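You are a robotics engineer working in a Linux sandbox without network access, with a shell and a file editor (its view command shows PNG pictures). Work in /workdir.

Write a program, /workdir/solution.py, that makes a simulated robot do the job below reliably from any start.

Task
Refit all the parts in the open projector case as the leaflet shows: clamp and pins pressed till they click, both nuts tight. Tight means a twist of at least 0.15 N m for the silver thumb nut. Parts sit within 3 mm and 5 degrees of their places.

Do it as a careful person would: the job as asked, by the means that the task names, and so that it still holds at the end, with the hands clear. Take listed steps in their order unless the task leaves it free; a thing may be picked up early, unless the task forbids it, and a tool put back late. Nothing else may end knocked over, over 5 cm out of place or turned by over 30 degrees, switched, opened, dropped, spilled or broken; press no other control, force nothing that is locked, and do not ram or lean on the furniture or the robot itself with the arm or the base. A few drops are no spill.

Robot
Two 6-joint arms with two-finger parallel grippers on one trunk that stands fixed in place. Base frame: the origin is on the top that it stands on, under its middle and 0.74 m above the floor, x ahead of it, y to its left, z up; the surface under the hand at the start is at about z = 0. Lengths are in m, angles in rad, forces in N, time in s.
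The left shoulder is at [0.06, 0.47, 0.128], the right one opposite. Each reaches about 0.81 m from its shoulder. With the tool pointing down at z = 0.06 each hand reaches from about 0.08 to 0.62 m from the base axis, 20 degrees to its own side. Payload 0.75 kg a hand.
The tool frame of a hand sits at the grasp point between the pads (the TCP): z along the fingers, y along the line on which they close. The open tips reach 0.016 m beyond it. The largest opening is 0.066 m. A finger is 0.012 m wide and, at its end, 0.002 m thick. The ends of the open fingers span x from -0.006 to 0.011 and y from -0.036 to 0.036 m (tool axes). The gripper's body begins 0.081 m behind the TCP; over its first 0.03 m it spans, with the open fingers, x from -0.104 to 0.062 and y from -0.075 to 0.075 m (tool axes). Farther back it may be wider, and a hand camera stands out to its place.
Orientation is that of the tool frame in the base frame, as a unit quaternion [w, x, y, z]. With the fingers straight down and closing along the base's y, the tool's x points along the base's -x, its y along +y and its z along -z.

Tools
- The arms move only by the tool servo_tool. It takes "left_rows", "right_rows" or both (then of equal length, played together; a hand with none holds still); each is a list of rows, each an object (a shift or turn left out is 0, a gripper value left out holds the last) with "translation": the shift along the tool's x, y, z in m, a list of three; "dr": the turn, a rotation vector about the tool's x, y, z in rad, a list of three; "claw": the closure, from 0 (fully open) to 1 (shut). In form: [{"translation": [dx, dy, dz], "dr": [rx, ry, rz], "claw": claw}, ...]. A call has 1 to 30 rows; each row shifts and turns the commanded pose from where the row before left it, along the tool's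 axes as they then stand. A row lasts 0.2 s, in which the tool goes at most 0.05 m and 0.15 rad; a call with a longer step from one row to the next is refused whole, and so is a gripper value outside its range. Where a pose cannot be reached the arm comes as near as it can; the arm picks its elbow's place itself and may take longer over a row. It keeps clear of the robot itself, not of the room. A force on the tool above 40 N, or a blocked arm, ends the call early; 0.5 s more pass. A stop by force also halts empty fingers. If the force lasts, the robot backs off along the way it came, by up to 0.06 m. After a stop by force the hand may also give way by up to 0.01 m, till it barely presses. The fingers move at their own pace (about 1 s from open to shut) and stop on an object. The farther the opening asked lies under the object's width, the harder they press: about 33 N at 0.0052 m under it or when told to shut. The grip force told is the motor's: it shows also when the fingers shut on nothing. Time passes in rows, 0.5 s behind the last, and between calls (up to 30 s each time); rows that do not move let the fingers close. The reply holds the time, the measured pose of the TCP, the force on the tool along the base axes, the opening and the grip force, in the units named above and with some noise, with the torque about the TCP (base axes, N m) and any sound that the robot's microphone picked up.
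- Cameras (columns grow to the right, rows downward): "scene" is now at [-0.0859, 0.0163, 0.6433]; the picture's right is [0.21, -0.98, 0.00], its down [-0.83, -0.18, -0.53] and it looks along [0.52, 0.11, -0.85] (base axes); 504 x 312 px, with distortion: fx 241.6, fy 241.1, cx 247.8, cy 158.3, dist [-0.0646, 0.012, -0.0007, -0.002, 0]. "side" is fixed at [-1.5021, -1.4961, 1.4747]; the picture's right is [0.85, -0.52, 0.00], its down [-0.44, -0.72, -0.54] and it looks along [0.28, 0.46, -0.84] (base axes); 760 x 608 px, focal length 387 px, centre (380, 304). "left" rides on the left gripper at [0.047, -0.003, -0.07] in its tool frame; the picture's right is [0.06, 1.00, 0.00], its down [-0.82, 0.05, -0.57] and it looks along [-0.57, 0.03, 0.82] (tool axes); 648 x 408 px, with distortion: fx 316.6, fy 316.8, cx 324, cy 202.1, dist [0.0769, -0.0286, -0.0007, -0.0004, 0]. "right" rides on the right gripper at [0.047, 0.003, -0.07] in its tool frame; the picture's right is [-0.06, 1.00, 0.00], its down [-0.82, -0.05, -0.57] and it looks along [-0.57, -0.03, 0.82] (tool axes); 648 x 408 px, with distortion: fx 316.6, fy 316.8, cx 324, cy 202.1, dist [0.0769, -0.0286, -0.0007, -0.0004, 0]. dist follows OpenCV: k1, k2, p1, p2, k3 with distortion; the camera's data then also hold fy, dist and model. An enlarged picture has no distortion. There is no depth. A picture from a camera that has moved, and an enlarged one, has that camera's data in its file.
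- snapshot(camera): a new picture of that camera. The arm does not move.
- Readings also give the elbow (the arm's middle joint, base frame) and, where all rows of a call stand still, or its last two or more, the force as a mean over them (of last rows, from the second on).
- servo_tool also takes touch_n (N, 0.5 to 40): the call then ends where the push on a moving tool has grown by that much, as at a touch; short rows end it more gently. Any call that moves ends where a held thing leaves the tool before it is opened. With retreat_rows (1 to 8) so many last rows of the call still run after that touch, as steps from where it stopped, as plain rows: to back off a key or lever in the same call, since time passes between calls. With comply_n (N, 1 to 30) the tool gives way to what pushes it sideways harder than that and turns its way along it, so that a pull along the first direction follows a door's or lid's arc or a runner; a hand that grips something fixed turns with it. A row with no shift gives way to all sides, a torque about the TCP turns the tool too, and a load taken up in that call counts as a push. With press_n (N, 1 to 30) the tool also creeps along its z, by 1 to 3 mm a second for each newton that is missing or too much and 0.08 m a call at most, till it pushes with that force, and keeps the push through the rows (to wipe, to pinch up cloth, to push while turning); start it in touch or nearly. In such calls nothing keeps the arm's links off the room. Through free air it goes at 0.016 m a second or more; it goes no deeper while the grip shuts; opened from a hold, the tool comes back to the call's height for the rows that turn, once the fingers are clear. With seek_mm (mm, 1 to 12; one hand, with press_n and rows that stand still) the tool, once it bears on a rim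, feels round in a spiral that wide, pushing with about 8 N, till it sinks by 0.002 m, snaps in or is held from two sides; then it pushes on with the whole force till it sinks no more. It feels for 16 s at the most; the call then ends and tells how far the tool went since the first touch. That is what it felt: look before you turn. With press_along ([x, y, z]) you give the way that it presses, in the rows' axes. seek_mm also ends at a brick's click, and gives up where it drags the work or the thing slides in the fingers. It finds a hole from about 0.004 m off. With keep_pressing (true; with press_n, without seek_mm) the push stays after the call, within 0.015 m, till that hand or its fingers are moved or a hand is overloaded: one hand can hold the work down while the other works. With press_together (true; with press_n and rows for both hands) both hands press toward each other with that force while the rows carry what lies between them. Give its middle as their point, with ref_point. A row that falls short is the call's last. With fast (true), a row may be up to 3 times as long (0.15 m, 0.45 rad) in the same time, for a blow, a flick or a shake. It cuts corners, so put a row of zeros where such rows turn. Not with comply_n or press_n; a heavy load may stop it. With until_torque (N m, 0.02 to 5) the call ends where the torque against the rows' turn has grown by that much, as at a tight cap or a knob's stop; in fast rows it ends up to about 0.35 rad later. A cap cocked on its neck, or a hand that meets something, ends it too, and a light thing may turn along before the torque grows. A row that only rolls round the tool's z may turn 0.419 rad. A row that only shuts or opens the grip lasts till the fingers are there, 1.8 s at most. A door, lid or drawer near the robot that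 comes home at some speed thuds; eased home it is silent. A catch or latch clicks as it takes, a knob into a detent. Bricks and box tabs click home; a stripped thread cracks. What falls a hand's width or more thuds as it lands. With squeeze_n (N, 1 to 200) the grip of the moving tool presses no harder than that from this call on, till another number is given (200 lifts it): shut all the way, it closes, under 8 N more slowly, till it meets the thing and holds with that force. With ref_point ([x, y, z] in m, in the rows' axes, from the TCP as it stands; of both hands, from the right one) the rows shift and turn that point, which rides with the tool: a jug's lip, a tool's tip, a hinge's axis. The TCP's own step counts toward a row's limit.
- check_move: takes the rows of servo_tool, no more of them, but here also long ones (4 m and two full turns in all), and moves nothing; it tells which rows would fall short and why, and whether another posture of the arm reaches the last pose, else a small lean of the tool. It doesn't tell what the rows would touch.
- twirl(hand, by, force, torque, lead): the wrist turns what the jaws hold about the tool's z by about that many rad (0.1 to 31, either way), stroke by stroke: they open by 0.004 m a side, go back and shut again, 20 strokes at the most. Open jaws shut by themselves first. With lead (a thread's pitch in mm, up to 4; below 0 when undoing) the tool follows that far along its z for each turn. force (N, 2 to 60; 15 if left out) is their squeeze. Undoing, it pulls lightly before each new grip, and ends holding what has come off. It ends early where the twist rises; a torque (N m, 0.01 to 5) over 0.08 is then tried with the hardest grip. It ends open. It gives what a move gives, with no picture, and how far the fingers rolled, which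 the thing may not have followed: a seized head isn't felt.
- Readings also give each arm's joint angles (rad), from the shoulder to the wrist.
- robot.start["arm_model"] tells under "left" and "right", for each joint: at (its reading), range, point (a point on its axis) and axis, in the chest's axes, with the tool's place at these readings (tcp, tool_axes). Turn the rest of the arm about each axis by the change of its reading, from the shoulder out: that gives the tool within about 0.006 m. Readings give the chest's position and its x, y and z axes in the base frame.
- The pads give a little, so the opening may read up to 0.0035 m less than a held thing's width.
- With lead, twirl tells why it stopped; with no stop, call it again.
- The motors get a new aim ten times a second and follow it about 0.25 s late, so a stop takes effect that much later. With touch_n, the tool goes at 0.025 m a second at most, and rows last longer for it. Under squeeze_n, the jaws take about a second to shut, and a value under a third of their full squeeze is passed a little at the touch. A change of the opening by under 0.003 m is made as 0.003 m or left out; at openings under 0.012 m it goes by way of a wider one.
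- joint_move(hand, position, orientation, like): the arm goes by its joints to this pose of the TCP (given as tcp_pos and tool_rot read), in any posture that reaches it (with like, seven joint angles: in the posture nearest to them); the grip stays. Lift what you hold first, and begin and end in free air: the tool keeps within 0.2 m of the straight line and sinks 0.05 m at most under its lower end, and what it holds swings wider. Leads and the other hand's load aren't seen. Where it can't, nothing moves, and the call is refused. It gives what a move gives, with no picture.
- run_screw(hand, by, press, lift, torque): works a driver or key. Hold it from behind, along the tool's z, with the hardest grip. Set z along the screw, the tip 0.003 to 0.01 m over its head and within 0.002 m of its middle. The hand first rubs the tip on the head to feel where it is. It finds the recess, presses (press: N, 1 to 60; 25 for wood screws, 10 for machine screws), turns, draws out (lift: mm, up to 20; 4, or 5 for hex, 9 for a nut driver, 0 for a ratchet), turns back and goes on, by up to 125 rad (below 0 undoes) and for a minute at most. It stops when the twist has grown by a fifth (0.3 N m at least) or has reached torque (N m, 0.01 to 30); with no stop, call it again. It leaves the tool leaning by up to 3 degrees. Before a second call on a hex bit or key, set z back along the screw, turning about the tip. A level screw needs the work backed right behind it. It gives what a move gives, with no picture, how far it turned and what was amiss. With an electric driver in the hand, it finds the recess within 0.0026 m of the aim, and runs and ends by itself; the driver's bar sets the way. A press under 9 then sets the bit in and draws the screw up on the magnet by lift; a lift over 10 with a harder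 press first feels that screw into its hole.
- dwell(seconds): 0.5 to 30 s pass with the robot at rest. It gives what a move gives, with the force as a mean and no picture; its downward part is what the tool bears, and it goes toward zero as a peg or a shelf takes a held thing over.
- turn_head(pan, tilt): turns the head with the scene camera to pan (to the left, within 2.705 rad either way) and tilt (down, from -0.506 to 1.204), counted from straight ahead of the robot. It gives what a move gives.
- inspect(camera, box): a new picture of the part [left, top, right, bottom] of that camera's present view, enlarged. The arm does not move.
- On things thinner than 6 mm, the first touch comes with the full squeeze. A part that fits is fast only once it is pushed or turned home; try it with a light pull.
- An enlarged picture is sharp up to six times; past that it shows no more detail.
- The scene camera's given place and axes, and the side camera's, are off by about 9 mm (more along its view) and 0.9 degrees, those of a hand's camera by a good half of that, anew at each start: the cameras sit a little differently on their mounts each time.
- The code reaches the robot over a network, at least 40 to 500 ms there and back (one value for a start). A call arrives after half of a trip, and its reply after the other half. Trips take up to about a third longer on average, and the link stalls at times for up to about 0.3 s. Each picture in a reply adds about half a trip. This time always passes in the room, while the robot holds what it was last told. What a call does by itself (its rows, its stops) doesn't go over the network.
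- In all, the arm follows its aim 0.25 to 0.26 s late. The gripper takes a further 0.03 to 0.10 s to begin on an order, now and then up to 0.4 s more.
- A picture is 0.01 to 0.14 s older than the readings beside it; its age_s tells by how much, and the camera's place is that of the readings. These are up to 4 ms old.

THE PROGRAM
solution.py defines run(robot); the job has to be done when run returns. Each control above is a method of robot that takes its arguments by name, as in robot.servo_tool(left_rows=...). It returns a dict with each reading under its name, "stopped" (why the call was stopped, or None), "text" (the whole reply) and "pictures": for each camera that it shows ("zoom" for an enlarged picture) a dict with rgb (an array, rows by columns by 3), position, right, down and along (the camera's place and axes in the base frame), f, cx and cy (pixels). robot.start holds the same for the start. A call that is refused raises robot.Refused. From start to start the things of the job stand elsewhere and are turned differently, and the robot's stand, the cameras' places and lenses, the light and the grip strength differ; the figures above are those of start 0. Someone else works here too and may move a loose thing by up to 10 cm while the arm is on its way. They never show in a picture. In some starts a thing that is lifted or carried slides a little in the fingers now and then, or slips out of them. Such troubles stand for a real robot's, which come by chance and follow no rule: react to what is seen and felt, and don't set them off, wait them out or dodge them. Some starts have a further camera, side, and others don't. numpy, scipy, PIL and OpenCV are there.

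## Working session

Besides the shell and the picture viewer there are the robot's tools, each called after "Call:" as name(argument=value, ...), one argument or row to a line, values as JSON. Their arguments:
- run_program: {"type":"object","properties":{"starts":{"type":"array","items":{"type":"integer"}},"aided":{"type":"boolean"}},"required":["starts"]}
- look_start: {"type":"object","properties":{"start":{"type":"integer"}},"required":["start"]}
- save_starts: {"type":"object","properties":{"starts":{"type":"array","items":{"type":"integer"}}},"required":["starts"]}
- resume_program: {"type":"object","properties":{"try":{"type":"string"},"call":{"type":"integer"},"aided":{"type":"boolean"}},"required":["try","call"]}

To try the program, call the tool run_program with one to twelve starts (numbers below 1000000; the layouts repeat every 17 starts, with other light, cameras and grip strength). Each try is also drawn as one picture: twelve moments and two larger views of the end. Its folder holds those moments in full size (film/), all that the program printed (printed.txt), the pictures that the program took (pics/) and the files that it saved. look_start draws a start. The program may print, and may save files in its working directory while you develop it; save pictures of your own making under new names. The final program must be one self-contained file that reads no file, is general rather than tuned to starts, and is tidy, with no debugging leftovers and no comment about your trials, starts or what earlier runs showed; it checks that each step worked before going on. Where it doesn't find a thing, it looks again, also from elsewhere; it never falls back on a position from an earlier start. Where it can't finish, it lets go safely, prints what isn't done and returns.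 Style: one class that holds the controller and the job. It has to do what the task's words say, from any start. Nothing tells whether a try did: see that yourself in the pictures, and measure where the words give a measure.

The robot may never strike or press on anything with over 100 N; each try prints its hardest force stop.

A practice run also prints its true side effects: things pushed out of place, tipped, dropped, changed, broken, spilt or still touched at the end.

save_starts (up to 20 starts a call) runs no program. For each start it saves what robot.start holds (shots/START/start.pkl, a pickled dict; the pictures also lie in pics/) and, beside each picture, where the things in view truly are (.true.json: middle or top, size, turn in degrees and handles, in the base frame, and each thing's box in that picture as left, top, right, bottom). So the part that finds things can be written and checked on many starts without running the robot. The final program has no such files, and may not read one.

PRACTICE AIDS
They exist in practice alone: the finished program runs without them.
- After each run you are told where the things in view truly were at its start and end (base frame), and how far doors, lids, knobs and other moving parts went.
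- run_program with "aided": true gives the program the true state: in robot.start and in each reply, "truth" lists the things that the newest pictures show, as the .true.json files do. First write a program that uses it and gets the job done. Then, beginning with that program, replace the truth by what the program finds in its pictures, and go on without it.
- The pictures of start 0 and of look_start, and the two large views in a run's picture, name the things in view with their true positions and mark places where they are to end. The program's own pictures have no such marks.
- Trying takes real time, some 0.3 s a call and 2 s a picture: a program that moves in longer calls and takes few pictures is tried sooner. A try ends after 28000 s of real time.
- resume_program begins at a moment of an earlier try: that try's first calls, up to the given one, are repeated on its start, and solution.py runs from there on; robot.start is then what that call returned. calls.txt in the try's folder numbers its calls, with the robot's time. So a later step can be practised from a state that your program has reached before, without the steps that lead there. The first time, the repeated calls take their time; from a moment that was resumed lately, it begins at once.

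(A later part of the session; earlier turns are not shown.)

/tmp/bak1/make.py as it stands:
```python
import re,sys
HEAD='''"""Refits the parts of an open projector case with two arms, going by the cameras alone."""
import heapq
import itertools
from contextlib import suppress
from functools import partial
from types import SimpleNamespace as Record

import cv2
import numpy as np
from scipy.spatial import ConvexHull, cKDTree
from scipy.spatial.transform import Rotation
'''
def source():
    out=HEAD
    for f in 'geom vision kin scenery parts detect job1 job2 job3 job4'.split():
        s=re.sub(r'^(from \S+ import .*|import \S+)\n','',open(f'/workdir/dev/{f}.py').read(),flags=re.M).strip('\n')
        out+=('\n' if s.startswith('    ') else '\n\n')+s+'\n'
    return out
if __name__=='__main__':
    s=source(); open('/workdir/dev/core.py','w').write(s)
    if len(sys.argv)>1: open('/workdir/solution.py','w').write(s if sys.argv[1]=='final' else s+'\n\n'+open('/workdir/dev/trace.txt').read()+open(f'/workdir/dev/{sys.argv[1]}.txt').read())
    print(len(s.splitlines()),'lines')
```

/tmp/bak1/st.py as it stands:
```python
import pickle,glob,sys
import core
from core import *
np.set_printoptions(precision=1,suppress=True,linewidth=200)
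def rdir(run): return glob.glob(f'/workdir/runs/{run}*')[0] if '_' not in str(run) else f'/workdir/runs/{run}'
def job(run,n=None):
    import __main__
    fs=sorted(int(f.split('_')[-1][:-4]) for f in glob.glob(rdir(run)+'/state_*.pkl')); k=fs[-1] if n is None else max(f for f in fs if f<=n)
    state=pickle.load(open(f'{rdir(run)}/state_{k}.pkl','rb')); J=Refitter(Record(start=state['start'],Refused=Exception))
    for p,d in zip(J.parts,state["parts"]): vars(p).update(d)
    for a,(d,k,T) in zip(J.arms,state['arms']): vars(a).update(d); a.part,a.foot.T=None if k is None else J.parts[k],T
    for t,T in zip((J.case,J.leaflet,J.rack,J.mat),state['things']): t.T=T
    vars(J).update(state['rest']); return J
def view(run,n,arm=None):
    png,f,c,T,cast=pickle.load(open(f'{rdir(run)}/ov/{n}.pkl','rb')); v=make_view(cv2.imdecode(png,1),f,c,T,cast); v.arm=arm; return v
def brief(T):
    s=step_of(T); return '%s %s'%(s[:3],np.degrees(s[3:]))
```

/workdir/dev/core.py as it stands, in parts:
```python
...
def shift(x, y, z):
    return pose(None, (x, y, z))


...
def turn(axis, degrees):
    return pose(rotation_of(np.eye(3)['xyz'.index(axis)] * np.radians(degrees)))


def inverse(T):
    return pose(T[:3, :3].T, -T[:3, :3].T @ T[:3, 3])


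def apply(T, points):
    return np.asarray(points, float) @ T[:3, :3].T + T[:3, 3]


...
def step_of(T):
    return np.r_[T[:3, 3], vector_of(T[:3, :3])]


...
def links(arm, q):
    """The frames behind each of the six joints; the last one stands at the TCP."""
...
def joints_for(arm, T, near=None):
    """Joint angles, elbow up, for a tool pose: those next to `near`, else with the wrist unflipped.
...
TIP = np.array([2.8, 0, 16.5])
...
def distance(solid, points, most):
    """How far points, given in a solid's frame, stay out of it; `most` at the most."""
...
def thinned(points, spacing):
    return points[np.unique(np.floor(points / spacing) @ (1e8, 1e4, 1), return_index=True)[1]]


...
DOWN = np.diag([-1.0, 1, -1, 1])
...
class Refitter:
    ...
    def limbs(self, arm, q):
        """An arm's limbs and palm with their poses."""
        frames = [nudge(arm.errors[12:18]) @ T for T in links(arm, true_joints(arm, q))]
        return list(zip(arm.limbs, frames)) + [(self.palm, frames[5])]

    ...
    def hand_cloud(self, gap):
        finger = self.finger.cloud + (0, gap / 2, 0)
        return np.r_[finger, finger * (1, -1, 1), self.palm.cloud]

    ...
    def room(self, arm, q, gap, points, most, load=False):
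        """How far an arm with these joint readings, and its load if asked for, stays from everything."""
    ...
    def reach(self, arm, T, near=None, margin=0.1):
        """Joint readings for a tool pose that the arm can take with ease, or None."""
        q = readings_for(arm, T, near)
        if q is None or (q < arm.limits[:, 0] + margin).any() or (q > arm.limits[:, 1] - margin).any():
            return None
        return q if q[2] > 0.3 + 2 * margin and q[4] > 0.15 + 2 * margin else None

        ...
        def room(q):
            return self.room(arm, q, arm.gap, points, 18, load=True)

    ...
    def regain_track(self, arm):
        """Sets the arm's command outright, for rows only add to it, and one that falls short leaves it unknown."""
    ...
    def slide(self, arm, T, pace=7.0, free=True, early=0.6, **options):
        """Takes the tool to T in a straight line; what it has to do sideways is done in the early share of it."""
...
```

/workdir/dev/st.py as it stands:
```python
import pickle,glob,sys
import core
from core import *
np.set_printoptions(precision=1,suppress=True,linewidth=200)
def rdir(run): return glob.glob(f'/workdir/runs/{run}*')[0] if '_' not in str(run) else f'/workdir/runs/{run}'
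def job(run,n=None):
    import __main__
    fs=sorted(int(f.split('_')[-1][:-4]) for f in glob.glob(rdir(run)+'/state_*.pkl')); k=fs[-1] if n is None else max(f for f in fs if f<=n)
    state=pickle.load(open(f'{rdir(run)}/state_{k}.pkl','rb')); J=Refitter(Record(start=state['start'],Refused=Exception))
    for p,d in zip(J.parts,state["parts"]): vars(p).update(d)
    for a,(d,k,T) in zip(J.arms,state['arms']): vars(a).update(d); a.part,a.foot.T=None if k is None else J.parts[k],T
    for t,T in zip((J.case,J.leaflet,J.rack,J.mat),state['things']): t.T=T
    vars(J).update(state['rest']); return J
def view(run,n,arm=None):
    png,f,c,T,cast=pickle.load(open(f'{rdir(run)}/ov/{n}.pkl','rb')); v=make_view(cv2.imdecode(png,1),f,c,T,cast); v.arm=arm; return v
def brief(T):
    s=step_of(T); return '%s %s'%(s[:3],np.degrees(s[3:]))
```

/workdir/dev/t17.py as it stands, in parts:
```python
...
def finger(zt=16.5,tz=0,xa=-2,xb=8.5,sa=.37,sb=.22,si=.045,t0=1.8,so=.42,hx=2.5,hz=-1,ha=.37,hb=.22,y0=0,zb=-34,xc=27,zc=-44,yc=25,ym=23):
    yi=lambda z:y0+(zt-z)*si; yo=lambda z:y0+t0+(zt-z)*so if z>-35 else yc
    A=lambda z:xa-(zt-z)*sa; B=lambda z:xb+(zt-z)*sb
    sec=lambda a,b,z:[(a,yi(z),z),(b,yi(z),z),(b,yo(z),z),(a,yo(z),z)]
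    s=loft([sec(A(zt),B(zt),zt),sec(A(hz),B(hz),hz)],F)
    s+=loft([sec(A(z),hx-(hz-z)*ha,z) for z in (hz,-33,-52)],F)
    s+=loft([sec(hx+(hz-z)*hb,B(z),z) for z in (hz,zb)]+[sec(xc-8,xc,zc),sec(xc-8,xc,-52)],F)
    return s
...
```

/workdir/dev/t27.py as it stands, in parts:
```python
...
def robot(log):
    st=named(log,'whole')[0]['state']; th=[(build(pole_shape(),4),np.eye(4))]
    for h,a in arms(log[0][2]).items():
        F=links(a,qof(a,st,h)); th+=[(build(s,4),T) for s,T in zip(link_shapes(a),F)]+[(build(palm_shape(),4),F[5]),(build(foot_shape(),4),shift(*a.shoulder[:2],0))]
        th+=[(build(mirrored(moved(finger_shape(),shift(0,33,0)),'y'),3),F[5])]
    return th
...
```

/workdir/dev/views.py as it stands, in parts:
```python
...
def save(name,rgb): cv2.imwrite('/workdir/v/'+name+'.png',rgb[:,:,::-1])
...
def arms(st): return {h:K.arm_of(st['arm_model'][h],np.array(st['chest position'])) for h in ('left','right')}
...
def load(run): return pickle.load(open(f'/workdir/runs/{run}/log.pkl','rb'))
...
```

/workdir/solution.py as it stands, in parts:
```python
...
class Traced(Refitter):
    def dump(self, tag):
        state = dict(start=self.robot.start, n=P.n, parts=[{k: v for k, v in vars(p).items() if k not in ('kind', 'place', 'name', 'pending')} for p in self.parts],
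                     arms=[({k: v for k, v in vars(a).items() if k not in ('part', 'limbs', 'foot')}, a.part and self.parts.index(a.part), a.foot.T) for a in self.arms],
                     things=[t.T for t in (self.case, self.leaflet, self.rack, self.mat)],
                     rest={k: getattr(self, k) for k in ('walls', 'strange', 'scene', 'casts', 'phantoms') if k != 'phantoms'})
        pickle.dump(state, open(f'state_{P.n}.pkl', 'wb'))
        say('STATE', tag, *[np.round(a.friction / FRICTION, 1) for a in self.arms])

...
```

```bash
cd /workdir/dev; cat > e4.txt <<'E'


RESUME = None


def rows_to(arm, poses):
    rows, a = [], arm.command
    for b in poses:
        s = step_of(inverse(a) @ b)
        rows.append({'translation': (s[:3] / 1000).tolist(), 'dr': s[3:].tolist()})
        a = b
    return rows


def main(job):
    arm = job.arms[0]
    job.slide(arm, shift(330, 420, 260) @ DOWN, 30)
    job.regain_track(arm)
    out = []
    q0 = np.array([0.27, -0.31, 2.5, 0.39, 1.4, 0.61])
    T = links(arm, q0)[5]
    goal = joints_for(arm, T @ shift(0, 0, 55), q0)
    qs = [goal]
    rng = np.random.default_rng(0)
    points = np.concatenate([apply(t.T, t.cloud) for t in job.fixtures] + [job.trunk]).astype(np.float32)
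    while len(qs) < 500:
        r, a, z = rng.uniform(105, 240), rng.uniform(-100, 40), rng.uniform(15, 130)
        P = shift(*arm.shoulder[:2], z) @ turn('z', a) @ shift(r, 0, 0) @ turn('z', rng.uniform(0, 360)) @ turn('y', rng.uniform(0, 55)) @ turn('z', rng.uniform(0, 360)) @ DOWN
        q = job.reach(arm, P)
        if q is not None and job.room(arm, q, 40, points, 3) > 1.5:
            qs.append(q)
    for k, q in enumerate(qs):
        path = [links(arm, arm.q + (q - arm.q) * s)[5] for s in np.linspace(0, 1, 13)[1:]]
        try:
            r = job.robot.real.check_move(left_rows=rows_to(arm, path))
        except job.robot.Refused as e:
            r = {'text': 'REFUSED ' + str(e)}
        out.append((q, r['text']))
        if k == 0:
            print({k: v for k, v in r.items() if k != 'pictures'})
    pickle.dump((out, job.robot.start['arm_model'], job.robot.start['chest position']), open('checks.pkl', 'wb'))
E
python make.py e4
```

```text
2513 lines
```

Call:
run_program(
  starts=[2016],
  aided=true,
)

```text
start 2016: the program ran to its end; ended at 67 s after 502 calls; force stops 0; side effects: none; picture: runs/039_start2016/film.png
truly, at the start (base frame, m): open projector case middle [0.324, 0.23, 0.038], turned -92.0 degrees; blue fresnel lens middle [0.249, 0.514, 0.034], turned -93.0 degrees; red heat glass middle [0.253, 0.601, 0.034], turned -93.0 degrees; green picture panel middle [0.247, 0.47, 0.034], turned -93.0 degrees; yellow fresnel lens middle [0.251, 0.557, 0.034], turned -93.0 degrees; orange folding mirror middle [0.334, 0.51, 0.034], turned -93.0 degrees; white air filter middle [0.339, 0.597, 0.033], turned -93.0 degrees; cooling fan middle [0.492, 0.281, 0.025], turned 48.0 degrees; brown power board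 middle [0.113, 0.339, 0.01], turned 27.0 degrees; finned lamp block middle [0.542, 0.569, 0.025], turned -43.0 degrees; light funnel middle [0.534, 0.482, 0.024], turned 112.0 degrees; lens barrel middle [0.273, -0.02, 0.032], turned 154.0 degrees; optics cover middle [0.461, -0.125, 0.01], turned 19.0 degrees; green main board middle [0.382, -0.262, 0.009], turned 86.0 degrees; round speaker middle [0.529, 0.013, 0.012], turned 177.0 degrees; round speaker middle [0.505, -0.31, 0.012], turned -38.0 degrees
truly, at the end (base frame, m): open projector case middle [0.324, 0.23, 0.038], turned -92.0 degrees; blue fresnel lens middle [0.249, 0.514, 0.034], turned -93.0 degrees; red heat glass middle [0.253, 0.601, 0.034], turned -93.0 degrees; green picture panel middle [0.247, 0.47, 0.034], turned -93.0 degrees; yellow fresnel lens middle [0.251, 0.557, 0.034], turned -93.0 degrees; orange folding mirror middle [0.334, 0.51, 0.034], turned -93.0 degrees; white air filter middle [0.339, 0.597, 0.033], turned -93.0 degrees; cooling fan middle [0.492, 0.281, 0.025], turned 48.0 degrees; brown power board middle [0.113, 0.339, 0.01], turned 27.0 degrees; finned lamp block middle [0.542, 0.569, 0.025], turned -43.0 degrees; light funnel middle [0.534, 0.482, 0.024], turned 112.0 degrees; lens barrel middle [0.273, -0.02, 0.032], turned 154.0 degrees; optics cover middle [0.461, -0.125, 0.01], turned 19.0 degrees; green main board middle [0.382, -0.262, 0.009], turned 86.0 degrees; round speaker middle [0.529, 0.013, 0.012], turned 177.0 degrees; round speaker middle [0.505, -0.31, 0.012], turned -38.0 degrees
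ort': "row 11, 12 (row 11: the arm would meet the robot's body; short by 0.012 m and 0.035 rad; no clear posture reaches the last pose from here)", 'truth': [{'name': 'open projector case', 'centre': [0.324, 0.23, 0.038], 'size': [0.32, 0.236, 0.076], 'yaw': -92.0, 'tilt': 0, 'foot_top_z': [0.0, 0.076]}, {'name': 'blue fresnel lens', 'centre': [0.249, 0.514, 0.034], 'size': [0.006, 0.058, 0.052], 'yaw': -93.0, 'tilt': 0, 'foot_top_z': [0.008, 0.06]}, {'name': 'red heat glass', 'centre': [0.253, 0.601, 0.034], 'size': [0.006, 0.058, 0.052], 'yaw': -93.0, 'tilt': 0, 'foot_top_z': [0.008, 0.06]}, {'name': 'green picture panel', 'centre': [0.247, 0.47, 0.034], 'size': [0.006, 0.058, 0.052], 'yaw': -93.0, 'tilt': 0, 'foot_top_z': [0.008, 0.06]}, {'name': 'yellow fresnel lens', 'centre': [0.251, 0.557, 0.034], 'size': [0.006, 0.058, 0.052], 'yaw': -93.0, 'tilt': 0, 'foot_top_z': [0.008, 0.06]}, {'name': 'orange folding mirror', 'centre': [0.334, 0.51, 0.034], 'size': [0.006, 0.072, 0.052], 'yaw': -93.0, 'tilt': 0, 'foot_top_z': [0.008, 0.06]}, {'name': 'white air filter', 'centre': [0.339, 0.597, 0.033], 'size': [0.008, 0.052, 0.05], 'yaw': -93.0, 'tilt': 0, 'foot_top_z': [0.008, 0.058]}, {'name': 'cooling fan', 'centre': [0.492, 0.281, 0.025], 'size': [0.015, 0.05, 0.05], 'yaw': 48.0, 'tilt': 0, 'foot_top_z': [0.0, 0.05]}, {'name': 'brown power board', 'centre': [0.113, 0.339, 0.01], 'size': [0.022, 0.058, 0.052], 'yaw': 27.0, 'tilt': 90, 'foot_top_z': [-0.007, 0.027]}, {'name': 'finned lamp block', 'centre': [0.542, 0.569, 0.025], 'size': [0.03, 0.052, 0.05], 'yaw': -43.0, 'tilt': 0, 'foot_top_z': [0.0, 0.05]}, {'name': 'light funnel', 'centre': [0.534, 0.482, 0.024], 'size': [0.044, 0.052, 0.048], 'yaw': 112.0, 'tilt': 0, 'foot_top_z': [0.0, 0.048]}, {'name': 'lens barrel',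 'centre': [0.273, -0.02, 0.032], 'size': [0.054, 0.105, 0.054], 'yaw': 154.0, 'tilt': 4, 'foot_top_z': [0.002, 0.062]}, {'name': 'optics cover', 'centre': [0.461, -0.125, 0.01], 'size': [0.096, 0.114, 0.019], 'yaw': 19.0, 'tilt': 0, 'foot_top_z': [0.0, 0.019]}, {'name': 'green main board', 'centre': [0.382, -0.262, 0.009], 'size': [0.092, 0.052, 0.018], 'yaw': 86.0, 'tilt': 0, 'foot_top_z': [0.0, 0.018]}, {'name': 'round speaker', 'centre': [0.529, 0.013, 0.012], 'size': [0.036, 0.036, 0.024], 'yaw': 177.0, 'tilt': 0, 'foot_top_z': [0.0, 0.024]}, {'name': 'round speaker', 'centre': [0.505, -0.31, 0.012], 'size': [0.036, 0.036, 0.024], 'yaw': -38.0, 'tilt': 0, 'foot_top_z': [0.0, 0.024]}]}
```

```bash
cd /workdir/dev; export OMP_NUM_THREADS=1 OPENBLAS_NUM_THREADS=1; head -c 700 ../runs/039_start2016/printed.txt; echo; cat > t73.py <<'E'
from st import *
import re,collections
out,_,_=pickle.load(open('/workdir/runs/039_start2016/checks.pkl','rb'))
print(collections.Counter(re.sub(r'[\d.]+','#',re.sub(r'(\d+, )+','',t.split('truth')[0]))[:200] for q,t in out).most_common(6))
J=job('038_start2016'); arm=J.arms[0]; arm.errors[:]=0
R=[]
for q,t in out:
    bad='would meet' in t
    F=links(arm,q); T=F[5]
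    f=apply(arm.foot.T,arm.foot.cloud)
    own=[f[f[:,2]<25],f[f[:,2]>=25],apply(F[0],arm.limbs[0].cloud),apply(F[1],arm.limbs[1].cloud)]
    ds=[distance(J.palm.solid,apply(inverse(T),p),150) for p in own]
    fs=[]
    for p in own:
        loc=apply(inverse(T),p); loc[:,1]=np.abs(loc[:,1])-33; fs.append(distance(J.finger.solid,loc,150))
    ax=[]
    for p in (TIP,(0,0,0),(0,0,-40),(0,0,-80),(0,0,-130)):
        ax.append(np.linalg.norm(apply(T,p)-np.array([*arm.shoulder[:2],128])))
    R.append(np.r_[bad,ds,fs,ax,np.linalg.norm((T[:3,3]-arm.shoulder)[:2]),T[2,3],q])
R=np.array(R); np.save('/tmp/R.npy',R); b=R[:,0]>0; print(b.sum(),'barred of',len(R))
for j,n in enumerate('palm-plate palm-base palm-l0 palm-upper f-plate f-base f-l0 f-upper tip tcp m40 m80 m130 r z q0 q1 q2 q3 q4 q5'.split(),1):
    print('%-10s'%n,'barred',np.round(np.percentile(R[b,j],[0,10,50,90,100]),2).tolist(),'free',np.round(np.percentile(R[~b,j],[0,2,10,50,100]),2).tolist())
E
python t73.py
```

```text
{'stopped': None, 'text': "left hand would fall short: row 11, 12 (row 11: the arm would meet the robot's body; short by 0.012 m and 0.035 rad; no clear posture reaches the last pose from here)", 'left hand would fall short': "row 11, 12 (row 11: the arm would meet the robot's body; short by 0.012 m and 0.035 rad; no clear posture reaches the last pose from here)", 'truth': [{'name': 'open projector case', 'centre': [0.324, 0.23, 0.038], 'size': [0.32, 0.236, 0.076], 'yaw': -92.0, 'tilt': 0, 'foot_top_z': [0.0, 0.076]}, {'name': 'blue fresnel lens', 'centre': [0.249, 0.514, 0.034], 'size': [0.006, 0.058, 0.052], 'yaw': -93.0, 'tilt': 0, 'foot_top_z': [0.008, 0.06]}, {'name': 'red heat glass'
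[('every row is in reach', 411), ("left hand would fall short: row # (row #: the arm would meet the robot's body; short by # m and # rad; no clear posture reaches the last pose from here)", 47), ("left hand would fall short: row # (row #: the arm would meet the robot's body; short by # m and # rad; no clear posture reaches the last pose from here; it does with the tool turned by [#] rad about t", 16), ("left hand would fall short: row # (row #: the arm would meet the robot's body; short by # m and # rad; no clear posture reaches the last pose from here; it does with the tool turned by [-#-#] rad abou", 11), ("left hand would fall short: row # (row #: the arm would meet the robot's body; short by # m and # rad; no clear posture reaches the last pose from here; it does with the tool turned by [-#] rad about ", 6), ("left hand would fall short: row # (row #: the arm would meet the robot's body; short by # m and # rad; no clear posture reaches the last pose from here; it does with the tool turned by [#-#] rad about", 6)]
89 barred of 500
palm-plate barred [16.34, 44.01, 87.08, 124.89, 140.13] free [26.52, 38.01, 57.7, 113.83, 150.0]
palm-base  barred [8.09, 15.65, 48.67, 76.99, 105.99] free [13.05, 22.21, 37.98, 79.75, 150.0]
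palm-l0    barred [7.64, 13.32, 33.03, 57.66, 85.28] free [8.78, 15.52, 30.17, 71.66, 150.0]
palm-upper barred [7.61, 16.93, 39.49, 60.1, 71.59] free [12.35, 21.72, 34.52, 71.44, 146.28]
f-plate    barred [-0.08, 9.84, 27.41, 48.18, 91.19] free [17.33, 25.87, 39.87, 67.92, 134.54]
f-base     barred [-1.97, 8.0, 21.79, 36.88, 71.32] free [10.43, 22.48, 34.07, 64.28, 141.1]
f-l0       barred [-3.82, 25.9, 42.48, 56.74, 79.21] free [10.08, 24.95, 42.45, 79.76, 150.0]
f-upper    barred [1.95, 35.02, 50.3, 68.59, 109.69] free [19.65, 31.99, 47.95, 85.34, 150.0]
tip        barred [108.5, 130.35, 154.56, 194.75, 260.79] free [102.47, 114.12, 141.65, 201.28, 269.85]
tcp        barred [113.31, 127.36, 149.75, 185.93, 245.92] free [107.74, 114.8, 140.12, 198.94, 259.6]
m40        barred [105.91, 121.68, 146.51, 172.07, 215.42] free [109.6, 123.46, 143.1, 195.74, 273.33]
m80        barred [109.67, 126.12, 152.04, 172.38, 199.2] free [116.4, 130.38, 150.32, 196.59, 294.49]
m130       barred [117.02, 133.05, 165.18, 198.34, 230.59] free [111.36, 138.32, 158.86, 214.36, 331.49]
r          barred [105.51, 115.12, 135.09, 165.0, 239.18] free [105.34, 111.79, 135.89, 187.24, 239.86]
z          barred [22.08, 32.17, 61.67, 90.57, 113.37] free [17.84, 23.7, 33.0, 85.93, 129.94]
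q0         barred [-1.25, -0.72, 0.38, 1.63, 2.41] free [-1.32, -1.09, -0.61, 0.59, 2.16]
q1         barred [-1.0, -0.73, -0.43, -0.08, 0.19] free [-1.18, -0.85, -0.66, -0.29, 0.44]
q2         barred [2.36, 2.5, 2.65, 2.78, 2.96] free [1.93, 2.03, 2.2, 2.47, 2.98]
q3         barred [-0.72, -0.43, -0.01, 0.41, 1.3] free [-1.62, -0.91, -0.45, 0.0, 1.23]
q4         barred [0.4, 0.86, 1.2, 1.49, 1.65] free [0.45, 0.62, 0.84, 1.25, 1.81]
q5         barred [-2.77, -2.11, 0.26, 2.3, 2.94] free [-2.93, -2.86, -2.41, 0.11, 2.95]
```

```bash
cd /workdir/dev; export OMP_NUM_THREADS=1 OPENBLAS_NUM_THREADS=1; cat > t74.py <<'E'
from st import *
from scipy.optimize import differential_evolution as de
out,_,_=pickle.load(open('/workdir/runs/039_start2016/checks.pkl','rb'))
J=job('038_start2016'); arm=J.arms[0]; arm.errors[:]=0; print(arm.shoulder)
R=np.load('/tmp/R.npy'); b=R[:,0]>0
for t in (25,30,35,40,45,50):
    for pb in (0,20,30,40):
        m=(R[:,6]<t)|(R[:,2]<pb); print((t,pb),'missed',(b&~m).sum(),'lost',(~b&m).sum(),end=' | ')
    print()
Ts=np.array([shift(*-arm.shoulder*(1,1,0))@links(arm,q)[5] for q,t in out])
f=J.finger.model.corners+(0,33,0); f=np.r_[f,f*(1,-1,1)]
hand=np.r_[thinned(J.hand_cloud(66),10)]; P=hand@Ts[:,:3,:3].transpose(0,2,1)+Ts[:,None,:3,3]
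def report(name,d):
    o=np.argsort(d); best=min(((b&(d>t)).sum()+(~b&(d<=t)).sum(),t) for t in d); t=d[b].max()
    print(name,'errors %d at %.1f;'%best,'all barred under %.1f costs %d free'%(t,(~b&(d<=t)).sum()),'; 95%% under %.1f costs %d'%(np.percentile(d[b],95),(~b&(d<=np.percentile(d[b],95))).sum()))
def cost(d):
    s=np.where(b,1,-1); return np.logaddexp(0,s*d/3).sum()
def box_d(v,P):
    e=np.maximum(np.stack([P[...,0]-v[0],np.abs(P[...,1])-v[1],P[...,2]-v[2]],-1),-1e9)
    return (np.linalg.norm(np.maximum(e,0),axis=-1)+np.minimum(e.max(-1),0)).min(1)-v[3]
def cyl_d(v,P):
    e=np.stack([np.hypot(P[...,0],P[...,1])-v[0],P[...,2]-v[1]],-1)
    return (np.linalg.norm(np.maximum(e,0),axis=-1)+np.minimum(e.max(-1),0)).min(1)-v[2]
for name,fn,bd in (('box',box_d,[(30,130),(30,130),(20,160),(0,50)]),('cyl',cyl_d,[(30,130),(20,160),(0,50)])):
    r=de(lambda v:cost(fn(v,P)),bd,seed=0,maxiter=25,popsize=10,polish=False); print(name,r.x); report(name,fn(r.x,P))
E
timeout 550 python t74.py
```

```text
[ 60.2 470.  128.1]
(25, 0) missed 39 lost 14 | (25, 20) missed 36 lost 20 | (25, 30) missed 32 lost 34 | (25, 40) missed 24 lost 65 | 
(30, 0) missed 23 lost 24 | (30, 20) missed 20 lost 30 | (30, 30) missed 19 lost 43 | (30, 40) missed 14 lost 74 | 
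(35, 0) missed 14 lost 44 | (35, 20) missed 13 lost 50 | (35, 30) missed 12 lost 63 | (35, 40) missed 7 lost 88 | 
(40, 0) missed 5 lost 66 | (40, 20) missed 4 lost 72 | (40, 30) missed 4 lost 80 | (40, 40) missed 1 lost 104 | 
(45, 0) missed 2 lost 91 | (45, 20) missed 1 lost 97 | (45, 30) missed 1 lost 104 | (45, 40) missed 0 lost 124 | 
(50, 0) missed 1 lost 130 | (50, 20) missed 0 lost 134 | (50, 30) missed 0 lost 139 | (50, 40) missed 0 lost 153 | 
box [62.8 56.1 49.  46.9]
box errors 38 at -3.5; all barred under 15.3 costs 91 free ; 95% under 9.8 costs 58
cyl [99.7 74.6 12.8]
cyl errors 24 at -0.5; all barred under 11.9 costs 78 free ; 95% under 3.9 costs 29
```

```bash
cd /workdir/dev; export OMP_NUM_THREADS=1 OPENBLAS_NUM_THREADS=1; cat ed.py; grep -n "def settle(" job*.py; grep -n "def stance\|def possible\|def reach\|def run_through\|def new_arm" job*.py; grep -n "self.possible\|self.doubt(" job*.py
```

```text
def sub(f,*pairs):
    s=open('/workdir/dev/'+f).read()
    for a,b in zip(pairs[::2],pairs[1::2]):
        assert s.count(a)==1,(f,s.count(a),a[:60]); s=s.replace(a,b)
    open('/workdir/dev/'+f,'w').write(s)
def between(f,a,b,new):
    s=open('/workdir/dev/'+f).read(); i=s.index(a); j=s.index(b,i+1) if b else len(s); open('/workdir/dev/'+f,'w').write(s[:i]+new+s[j:])
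job2.py:228:    def settle(self, arm, T, tolerance, point=TIP, pace=7.0):
job1.py:77:    def new_arm(self, hand):
job1.py:273:    def possible(self, kind, T):
job2.py:54:    def reach(self, arm, T, near=None, margin=0.1):
job2.py:117:    def run_through(self, arm, path, free=True, **options):
job3.py:19:    def stance(self, arm, grasp, poses, points, taking, lift=HOVER):
job1.py:259:            if part and self.possible(kind, found.T):
job4.py:60:            self.doubt(part)
job4.py:82:            self.doubt(part)
job4.py:110:            self.doubt(part)
job4.py:493:            self.doubt(part, part.quality < 0.5)
```

```bash
cd /workdir/dev; ls; wc -l job*.py; cat job1.py
```

```text
__pycache__
base.py
bundle.py
cal.py
casefit.pkl
casemodel.py
cnt.py
core.py
detect.py
dev2.py
e1.txt
e2.txt
e3.txt
e4.txt
ed.py
ends
ends.py
er.txt
fake.py
final_a.py
fz.py
geom.py
job1.py
job2.py
job3.py
job4.py
kin.py
last.py
make.py
mo.py
p1.py
p2.py
parts.py
pf.py
pf2.py
pm.py
pm2.py
replay.py
res.sh
scenecam.pkl
scenery.py
st.py
sum.sh
sv.py
t1.py
t10.py
t11.py
t12.py
t13.py
t14.py
t15.py
t16.py
t17.py
t18.py
t19.py
t2.py
t20.py
t21.py
t22.py
t23.py
t24.py
t25.py
t26.py
t27.py
t28.py
t29.py
t3.py
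t30.py
t31.py
t32.py
t33.py
t34.py
t35.py
t36.py
t37.py
t38.py
t39.py
t4.py
t40.py
t41.py
t42.py
t43.py
t44.py
t45.py
t46.py
t47.py
t48.py
t49.py
t5.py
t50.py
t51.py
t52.py
t53.py
t54.py
t55.py
t56.py
t57.py
t58.py
t59.py
t6.py
t60.py
t61.py
t62.py
t63.py
t64.py
t65.py
t66.py
t67.py
t68.py
t69.py
t7.py
t70.py
t71.py
t72.py
t73.py
t74.py
t8.py
t9.py
tr.sh
trace.txt
tw.sh
views.py
vision.py
vision_old.py
  313 job1.py
  329 job2.py
  245 job3.py
  543 job4.py
 1430 total
from detect import *
from kin import *


# ---------------------------------------------------------------- the controller and the job

DOWN = np.diag([-1.0, 1, -1, 1])
OPEN, HOVER = 66.0, 55.0
FRICTION = np.radians([0.19, 0.76, 0.36, 0.17, 0.1, 0.1])
SAG = np.radians([0, 0.65, 0.3, 0, 0, 0])
STIFFNESS = np.array([77, 260, 227, 72, 85, 10])
NO_POINTS = np.zeros((0, 3))


class Trouble(Exception):
    """A step did not work. The job looks again and goes on from what it then finds."""


class Overload(Trouble):
    """An arm was stopped by the force on its tool."""


def camera_of(picture):
    u, _, v = np.linalg.svd(np.array([picture['right'], picture['down'], picture['along']]).T)
    return pose(u @ v, np.array(picture['position']) * 1000)


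def tool_of(reading, hand):
    rotation = Rotation.from_quat(np.roll(reading[f'{hand}_tool_rot'], -1)).as_matrix()
    return pose(rotation, np.array(reading[f'{hand}_tcp_pos']) * 1000)


def thing_of(shape, T=None, spacing=5.0):
    model = build(shape)
    return Thing(model=model, cloud=cloud_of(model, spacing), solid=solid_of(shape), T=T)


def levelled(T, height):
    return shift(*T[:2, 3], height) @ turn('z', np.degrees(np.arctan2(T[1, 0], T[0, 0])))


def within(points, corners, margin):
    """The points that lie near the upright box around some corners."""
    low, high = corners.min(0) - margin, corners.max(0) + margin
    for axis in (2, 1, 0):
        points = points[(points[:, axis] > low[axis]) & (points[:, axis] < high[axis])]
    return points


def paced(length, pace):
    """How far along a way each row ends: starting gently, at most `pace` a row, and ending more gently still."""
    ends, step = [length], min(2.0, pace / 3)
    while ends[-1] - step > 0.3 * step:
        ends.append(ends[-1] - step)
        step = min(pace, step + max(1.5, 0.45 * step), 6 + 0.5 * ends[-1])
    return np.array(ends[::-1])


class Refitter:
    """Refits the projector's parts. Lengths are in mm, and all poses in the base frame unless said otherwise."""

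    def __init__(self, robot):
        self.robot, self.random = robot, np.random.default_rng(1)
        self.parts = catalogue()
        self.case, self.leaflet = thing_of(case_shape()), thing_of(leaflet_shape(), spacing=12)
        self.rack, self.mat = thing_of(rack_shape()), thing_of(mat_shape())
        self.finger, self.palm = thing_of(finger_shape(), spacing=3), thing_of(palm_shape(), spacing=10)
        self.palm.box = np.array(list(itertools.product((-104, 64), (-75, 75), (-225, 17))))
        self.other_finger = build(mirrored(finger_shape(), 'y')[len(finger_shape()):])
        self.arms = [self.new_arm(hand) for hand in ('left', 'right')]
        self.fixtures = [thing_of(pole_shape(), np.eye(4), 12)] + [arm.foot for arm in self.arms]
        self.trunk = thing_of(rod(50, 0, 165, DARK, sides=12), spacing=10).cloud
        self.walls, self.strange, self.phantoms, self.heard = [], NO_POINTS, [], ''
        self.scene, self.casts = None, dict.fromkeys(('scene', 'left', 'right'), 1.0)
        self.note(robot.start)

    def new_arm(self, hand):
        start = self.robot.start
        arm = Thing(**vars(arm_of(start['arm_model'][hand], np.array(start['chest position']))))
        arm.hand, arm.command = hand, tool_of(start, hand)
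        arm.mount = inverse(arm.command) @ camera_of(start['pictures'][hand])
        arm.errors, arm.covariance, arm.sightings = np.zeros(len(ERRORS)), np.diag(ERRORS ** 2), []
        arm.limbs = [thing_of(shape, spacing=14) for shape in link_shapes(arm)]
        arm.foot = thing_of(foot_shape(), shift(*arm.shoulder[:2], 0), 8)
        arm.sag, arm.friction, arm.sense = SAG.copy(), FRICTION.copy(), np.zeros(6)
        arm.part, arm.hold, arm.mishaps, arm.reversals = None, None, 0, np.zeros(6)
        return arm

    def other(self, arm):
        return self.arms[arm is self.arms[0]]

    def call(self, control, **arguments):
        reply = getattr(self.robot, control)(**arguments)
        self.heard += str(reply.get('heard', ''))
        if 'time_s' in reply:
            self.note(reply)
        return reply

    def note(self, reading):
        for arm in self.arms:
            arm.angles = [float(value) for value in reading[f'{arm.hand}_joint angles']]
            angles = np.array(arm.angles)[arm.used]
            finer = joints_for(arm, tool_of(reading, arm.hand), angles)
            arm.q = angles if finer is None or np.abs(finer - angles).max() > 0.02 else finer
            arm.gap = reading[f'{arm.hand}_finger_gap'] * 1000
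            if arm.part:
                arm.part.T = tool_at(arm, arm.q) @ arm.hold

    # ------------------------------------------------------------ looking

    def snap(self, camera, T, points=None):
        """A picture from a camera that stands at T, enlarged around the points if there are any."""
        lens = self.robot.start['pictures'][camera]
        size = np.array(lens['rgb'].shape[1::-1])
        low, high = np.zeros(2), size
        if points is not None:
            p = apply(inverse(T), points)
            p = np.clip(p[:, :2] / np.maximum(p[:, 2:], 1), -1.4, 1.4)
            squared = (p ** 2).sum(1, keepdims=True)
            k1, k2 = lens.get('dist', (0, 0))[:2]
            uv = p * (1 + k1 * squared + k2 * squared ** 2) * lens['f'] + (lens['cx'], lens['cy'])
            share = np.clip(((np.ptp(uv, axis=0) + 16) / size).max(), 1 / 6 if camera == 'scene' else 0.4, 1)
            low = np.clip((uv.min(0) + uv.max(0) - size * share) / 2, 0, size * (1 - share))
            high = low + size * share
        picture = self.call('inspect', camera=camera, box=[int(v) for v in (*low, *high)])['pictures']['zoom']
        centre = (picture['cx'] - 0.5, picture['cy'] - 0.5)
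        view = make_view(picture['rgb'], picture['f'], centre, T, self.casts[camera])
        self.casts[camera] = view.cast
        return view

    def hand_view(self, arm, points=None):
        view = self.snap(arm.hand, tool_at(arm, arm.q) @ mount_of(arm), points)
        view.arm = arm
        return view

    def scene_view(self, points):
        return self.snap('scene', self.scene, points)

    def whole_view(self):
        """A sharp picture of all that the scene camera sees."""
        height, width = self.robot.start['pictures']['scene']['rgb'].shape[:2]
        boxes = [(0, 0, width, height)]
        boxes += [(i * width // 4, j * height // 4, (i + 1) * width // 4, (j + 1) * height // 4)
                  for j in range(4) for i in range(4)]
        whole, *tiles = [self.call('inspect', camera='scene', box=list(b))['pictures']['zoom'] for b in boxes]
        view = make_view(*mosaic(whole, tiles), camera_of(whole) if self.scene is None else self.scene)
        self.casts['scene'] = view.cast
        return view

    def fingers(self, T, gap):
        return [(self.finger.model, T @ shift(0, gap / 2, 0)), (self.other_finger, T @ shift(0, -gap / 2, 0))]

    def limbs(self, arm, q):
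        """An arm's limbs and palm with their poses."""
        frames = [nudge(arm.errors[12:18]) @ T for T in links(arm, true_joints(arm, q))]
        return list(zip(arm.limbs, frames)) + [(self.palm, frames[5])]

    def drawing(self, view, without=()):
        """All known things that may hide something in a view."""
        things = [self.case, self.leaflet, *self.fixtures]
        shown = [(thing.model, thing.T) for thing in things if thing.T is not None and thing not in without]
        shown += [(part.kind.model, part.T) for part in self.parts if part.T is not None and part not in without]
        for arm in self.arms:
            shown += self.fingers(tool_at(arm, arm.q), arm.gap)
            if view.arm is not arm:
                shown += [(limb.model, T) for limb, T in self.limbs(arm, arm.q)]
        return render(view, shown)

    def wanted(self, view, under):
        """Where a view shows something on the table that is not known yet."""
        mats = [(mat.model, mat.T) for mat in (self.rack, self.mat) if mat.T is not None]
        return unexplained(view, render(view, mats, under)) & self.on_table(ground_of(view), -25)

    def on_table(self, points, margin=0):
        inside = (points[..., 0] > -60) & (np.linalg.norm(points, axis=-1) < 1000) & (points[..., 1] > -620)
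        for normal, offset in self.walls:
            inside &= points @ normal < offset - margin
        return inside

    def support(self, point):
        """The height of the flat surface under a point."""
        for thing in (self.case, self.mat, self.rack):
            if thing.T is not None and (np.abs(apply(inverse(thing.T), point)) < thing.model.corners.max(0))[:2].all():
                return FLOOR
        return 0.0

    # ------------------------------------------------------------ taking stock

    def survey(self):
        """Finds the case, the walls, the parts and whatever else stands in the way."""
        for pan, tilt in ((0.2, 0.95), (0.45, 0.9), (-0.1, 0.9)):
            self.call('turn_head', pan=pan, tilt=tilt)
            view = self.whole_view()
            if self.take_stock(view):
                return
        raise Trouble('the case is not to be seen')

    def take_stock(self, view):
        under = self.drawing(view)
        found = find_board(view, self.case.model, FLOOR, self.wanted(view, under), under, doubt=16)
        if not found or found[0].quality < 0.4:
            return False
        seen = judge(view, self.case.model, found[0].T, spread((10, 10, 15), 1.5), under, (12, 8, 5, 3)).T
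        self.case.T = levelled(seen, FLOOR)
        self.scene = view.T = self.case.T @ inverse(seen) @ view.T
        self.walls = walls_in(view)
        under = self.drawing(view)
        found = find_board(view, self.leaflet.model, 0, unexplained(view, under), under, facing=50)
        self.leaflet.T = next((f.T for f in sorted(found, key=lambda f: -f.quality * f.share) if f.quality > 0.3), None)
        self.find_parts(view, [part for part in self.parts if part.kind.entry > 20], 0)
        self.find_mats(view)
        for part in self.parts:
            part.T = None
        for effort in (0, 1):
            self.find_parts(view, self.parts, effort)
        self.mark_strange(view)
        return True

    def find_mats(self, view):
        """Finds the rack by the plates that stand in it, and the flat mat."""
        under, guesses = self.drawing(view), []
        for part in [part for part in self.parts if part.T is not None][:3]:
            guesses += [levelled(part.T, FLOOR) @ turn('z', yaw) @ shift(x, y, 0)
                        for yaw in (0, 180) for x in (-66, -22, 22, 66) for y in (44.5, -41.3)]
        guesses.sort(key=lambda T: -colour_match(view, self.rack.model, T, under)[0])
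        found = best_fits(view, self.rack.model, [(0, T) for T in guesses], under, 4, (4, 4, 2), (0.5, 0.5, 3))
        if found and found[0].quality > 0.2:
            self.rack.T = levelled(found[0].T, FLOOR)
        found = find_board(view, self.mat.model, FLOOR, self.wanted(view, under), under)
        if found and found[0].quality > 0.3:
            self.mat.T = levelled(fit([view], self.mat.model, found[0].T, spread((5, 5, 0.3), (0.1, 0.1, 1)), (5, 3),
                                      [under], levelled(found[0].T, FLOOR)).T, FLOOR)

    def find_parts(self, view, parts, effort):
        """Looks in a view for those of the parts whose place is not known: with effort 0 as they usually lie,
        with 1 also leaning, with 2 also fallen over or in the case, with 3 in any posture."""
        parts = [part for part in parts if part.T is None]
        if not parts:
            return
        under = self.drawing(view)
        wanted, offers = self.wanted(view, under) & (ground_of(view)[..., 1] > -470), []
        if effort < 2:
            wanted &= ~silhouette(view, self.case.model, self.case.T)
        for kind in dict.fromkeys(part.kind for part in parts):
            rests = kind.rests if effort == 2 else kind.rests[:1]
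            if effort and not kind.round:
                rests = rests + [leaning(kind.model, rest, axis, degrees) for rest in rests[:2] for axis in 'xy'
                                 for degrees in (-14, 14)]
            if effort == 3:
                rests = [leaning(kind.model, pose(R), 'x', 0) for R in Rotation.random(80, self.random).as_matrix()]
            tries = search(view, kind.model, turned_rests(kind.model, rests, kind.symmetries),
                           spots_of(view, wanted, kind.cue, 24), 24, kind.grain)
            tries = [(score, self.raised(view, kind, T)) for score, T in tries]
            offers += [(kind, found) for found in best_fits(view, kind.model, tries, under, 12, 5, 7)
                       if found.quality > 0.25]
        offers.sort(key=lambda offer: -offer[1].quality * offer[1].count ** 0.3)
        for kind, found in offers:
            part = next((part for part in parts if part.kind is kind and part.T is None), None)
            if part and self.possible(kind, found.T):
                found = judge(view, kind.model, found.T, spread(2, 3), under, (4, 3))
                shown = silhouette(view, kind.model, found.T)
                if found.quality > (0.36 if effort else 0.48) and found.share > 0.3 \
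                        and wanted[shown].sum() > 0.25 * found.share * shown.sum():
                    found = self.rested(view, kind, found, under)
                    part.T, part.quality = found.T, found.quality
                    under, wanted = render(view, [(kind.model, part.T)], under), wanted & ~shown

    def raised(self, view, kind, T):
        """A pose on the table, moved toward the camera till it rests on what lies there."""
        middle = apply(T, kind.model.middle)
        return shift(*(view.T[:3, 3] - middle) * self.support(middle) / (view.T[2, 3] - middle[2])) @ T

    def possible(self, kind, T):
        """Whether a part may lie so: not within another thing, nor where it was twice looked for in vain."""
        middle = apply(T, kind.model.middle)
        if sum(other is kind and np.linalg.norm(middle - place) < 10 for other, place in self.phantoms) > 1:
            return False
        cloud = apply(T, kind.cloud)
        return self.on_table(middle) and middle[1] > -480 and -16 < cloud[:, 2].min() < 75 and all(
            distance(part.kind.solid, apply(inverse(part.T), cloud), 1) > -4
            and distance(kind.solid, apply(inverse(T) @ part.T, part.kind.cloud), 1) > -4
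            for part in self.parts if part.T is not None)

    def rested(self, view, kind, found, under):
        """A fit, made again with the part flat on its support if the view allows that."""
        middle = apply(found.T, kind.model.middle)
        for rest in kind.rests:
            ups = [S[:3, :3] @ rest[2, :3] for S in kind.symmetries]
            up = found.T[:3, :3] @ max(ups, key=lambda u: found.T[2, :3] @ u)
            if up[2] > 0.975:
                sideways = up @ found.T[:3, 2] if kind.round else 0
                up = up if not kind.round or abs(sideways) > 0.9 else \
                    unit(Z + (sideways - found.T[2, 2]) * found.T[:3, 2])
                T = shift(*middle) @ pose(rotation_of(np.cross(up, Z))) @ shift(*-middle) @ found.T
                drop = apply(T, kind.model.corners)[:, 2].min() - self.support(middle)
                T = shift(*(middle - view.T[:3, 3]) * drop / (view.T[2, 3] - middle[2])) @ T
                flat = judge(view, kind.model, T, upright_spread(T, (2, 2, 0.3), (0.4, 0.4, 3), kind.model.middle),
                             under, (4, 3))
                if abs(drop) < 0.03 * np.linalg.norm(middle - view.T[:3, 3]) and flat.quality > 0.93 * found.quality:
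                    return flat
        return found

    def mark_strange(self, view):
        """Takes all that is not known on the table to be as high as the view allows."""
        wanted, ground = self.wanted(view, self.drawing(view)).astype(np.uint8), ground_of(view)
        wanted, last = cv2.morphologyEx(wanted, cv2.MORPH_OPEN, np.ones((5, 5))), np.array(wanted.shape[::-1]) - 1
        points, columns = [NO_POINTS], thinned(ground[(wanted > 0) & self.on_table(ground, 25)], 8)
        columns = columns[np.array([not self.support(point) for point in columns], bool)]
        for height in range(0, 130, 8):
            u, v = np.clip(pixels(view, columns + (0, 0, height)) / 4, 0, last).astype(int).T
            columns = columns[wanted[v, u] > 0]
            points.append(columns + (0, 0, height))
        self.strange = np.concatenate(points)
```

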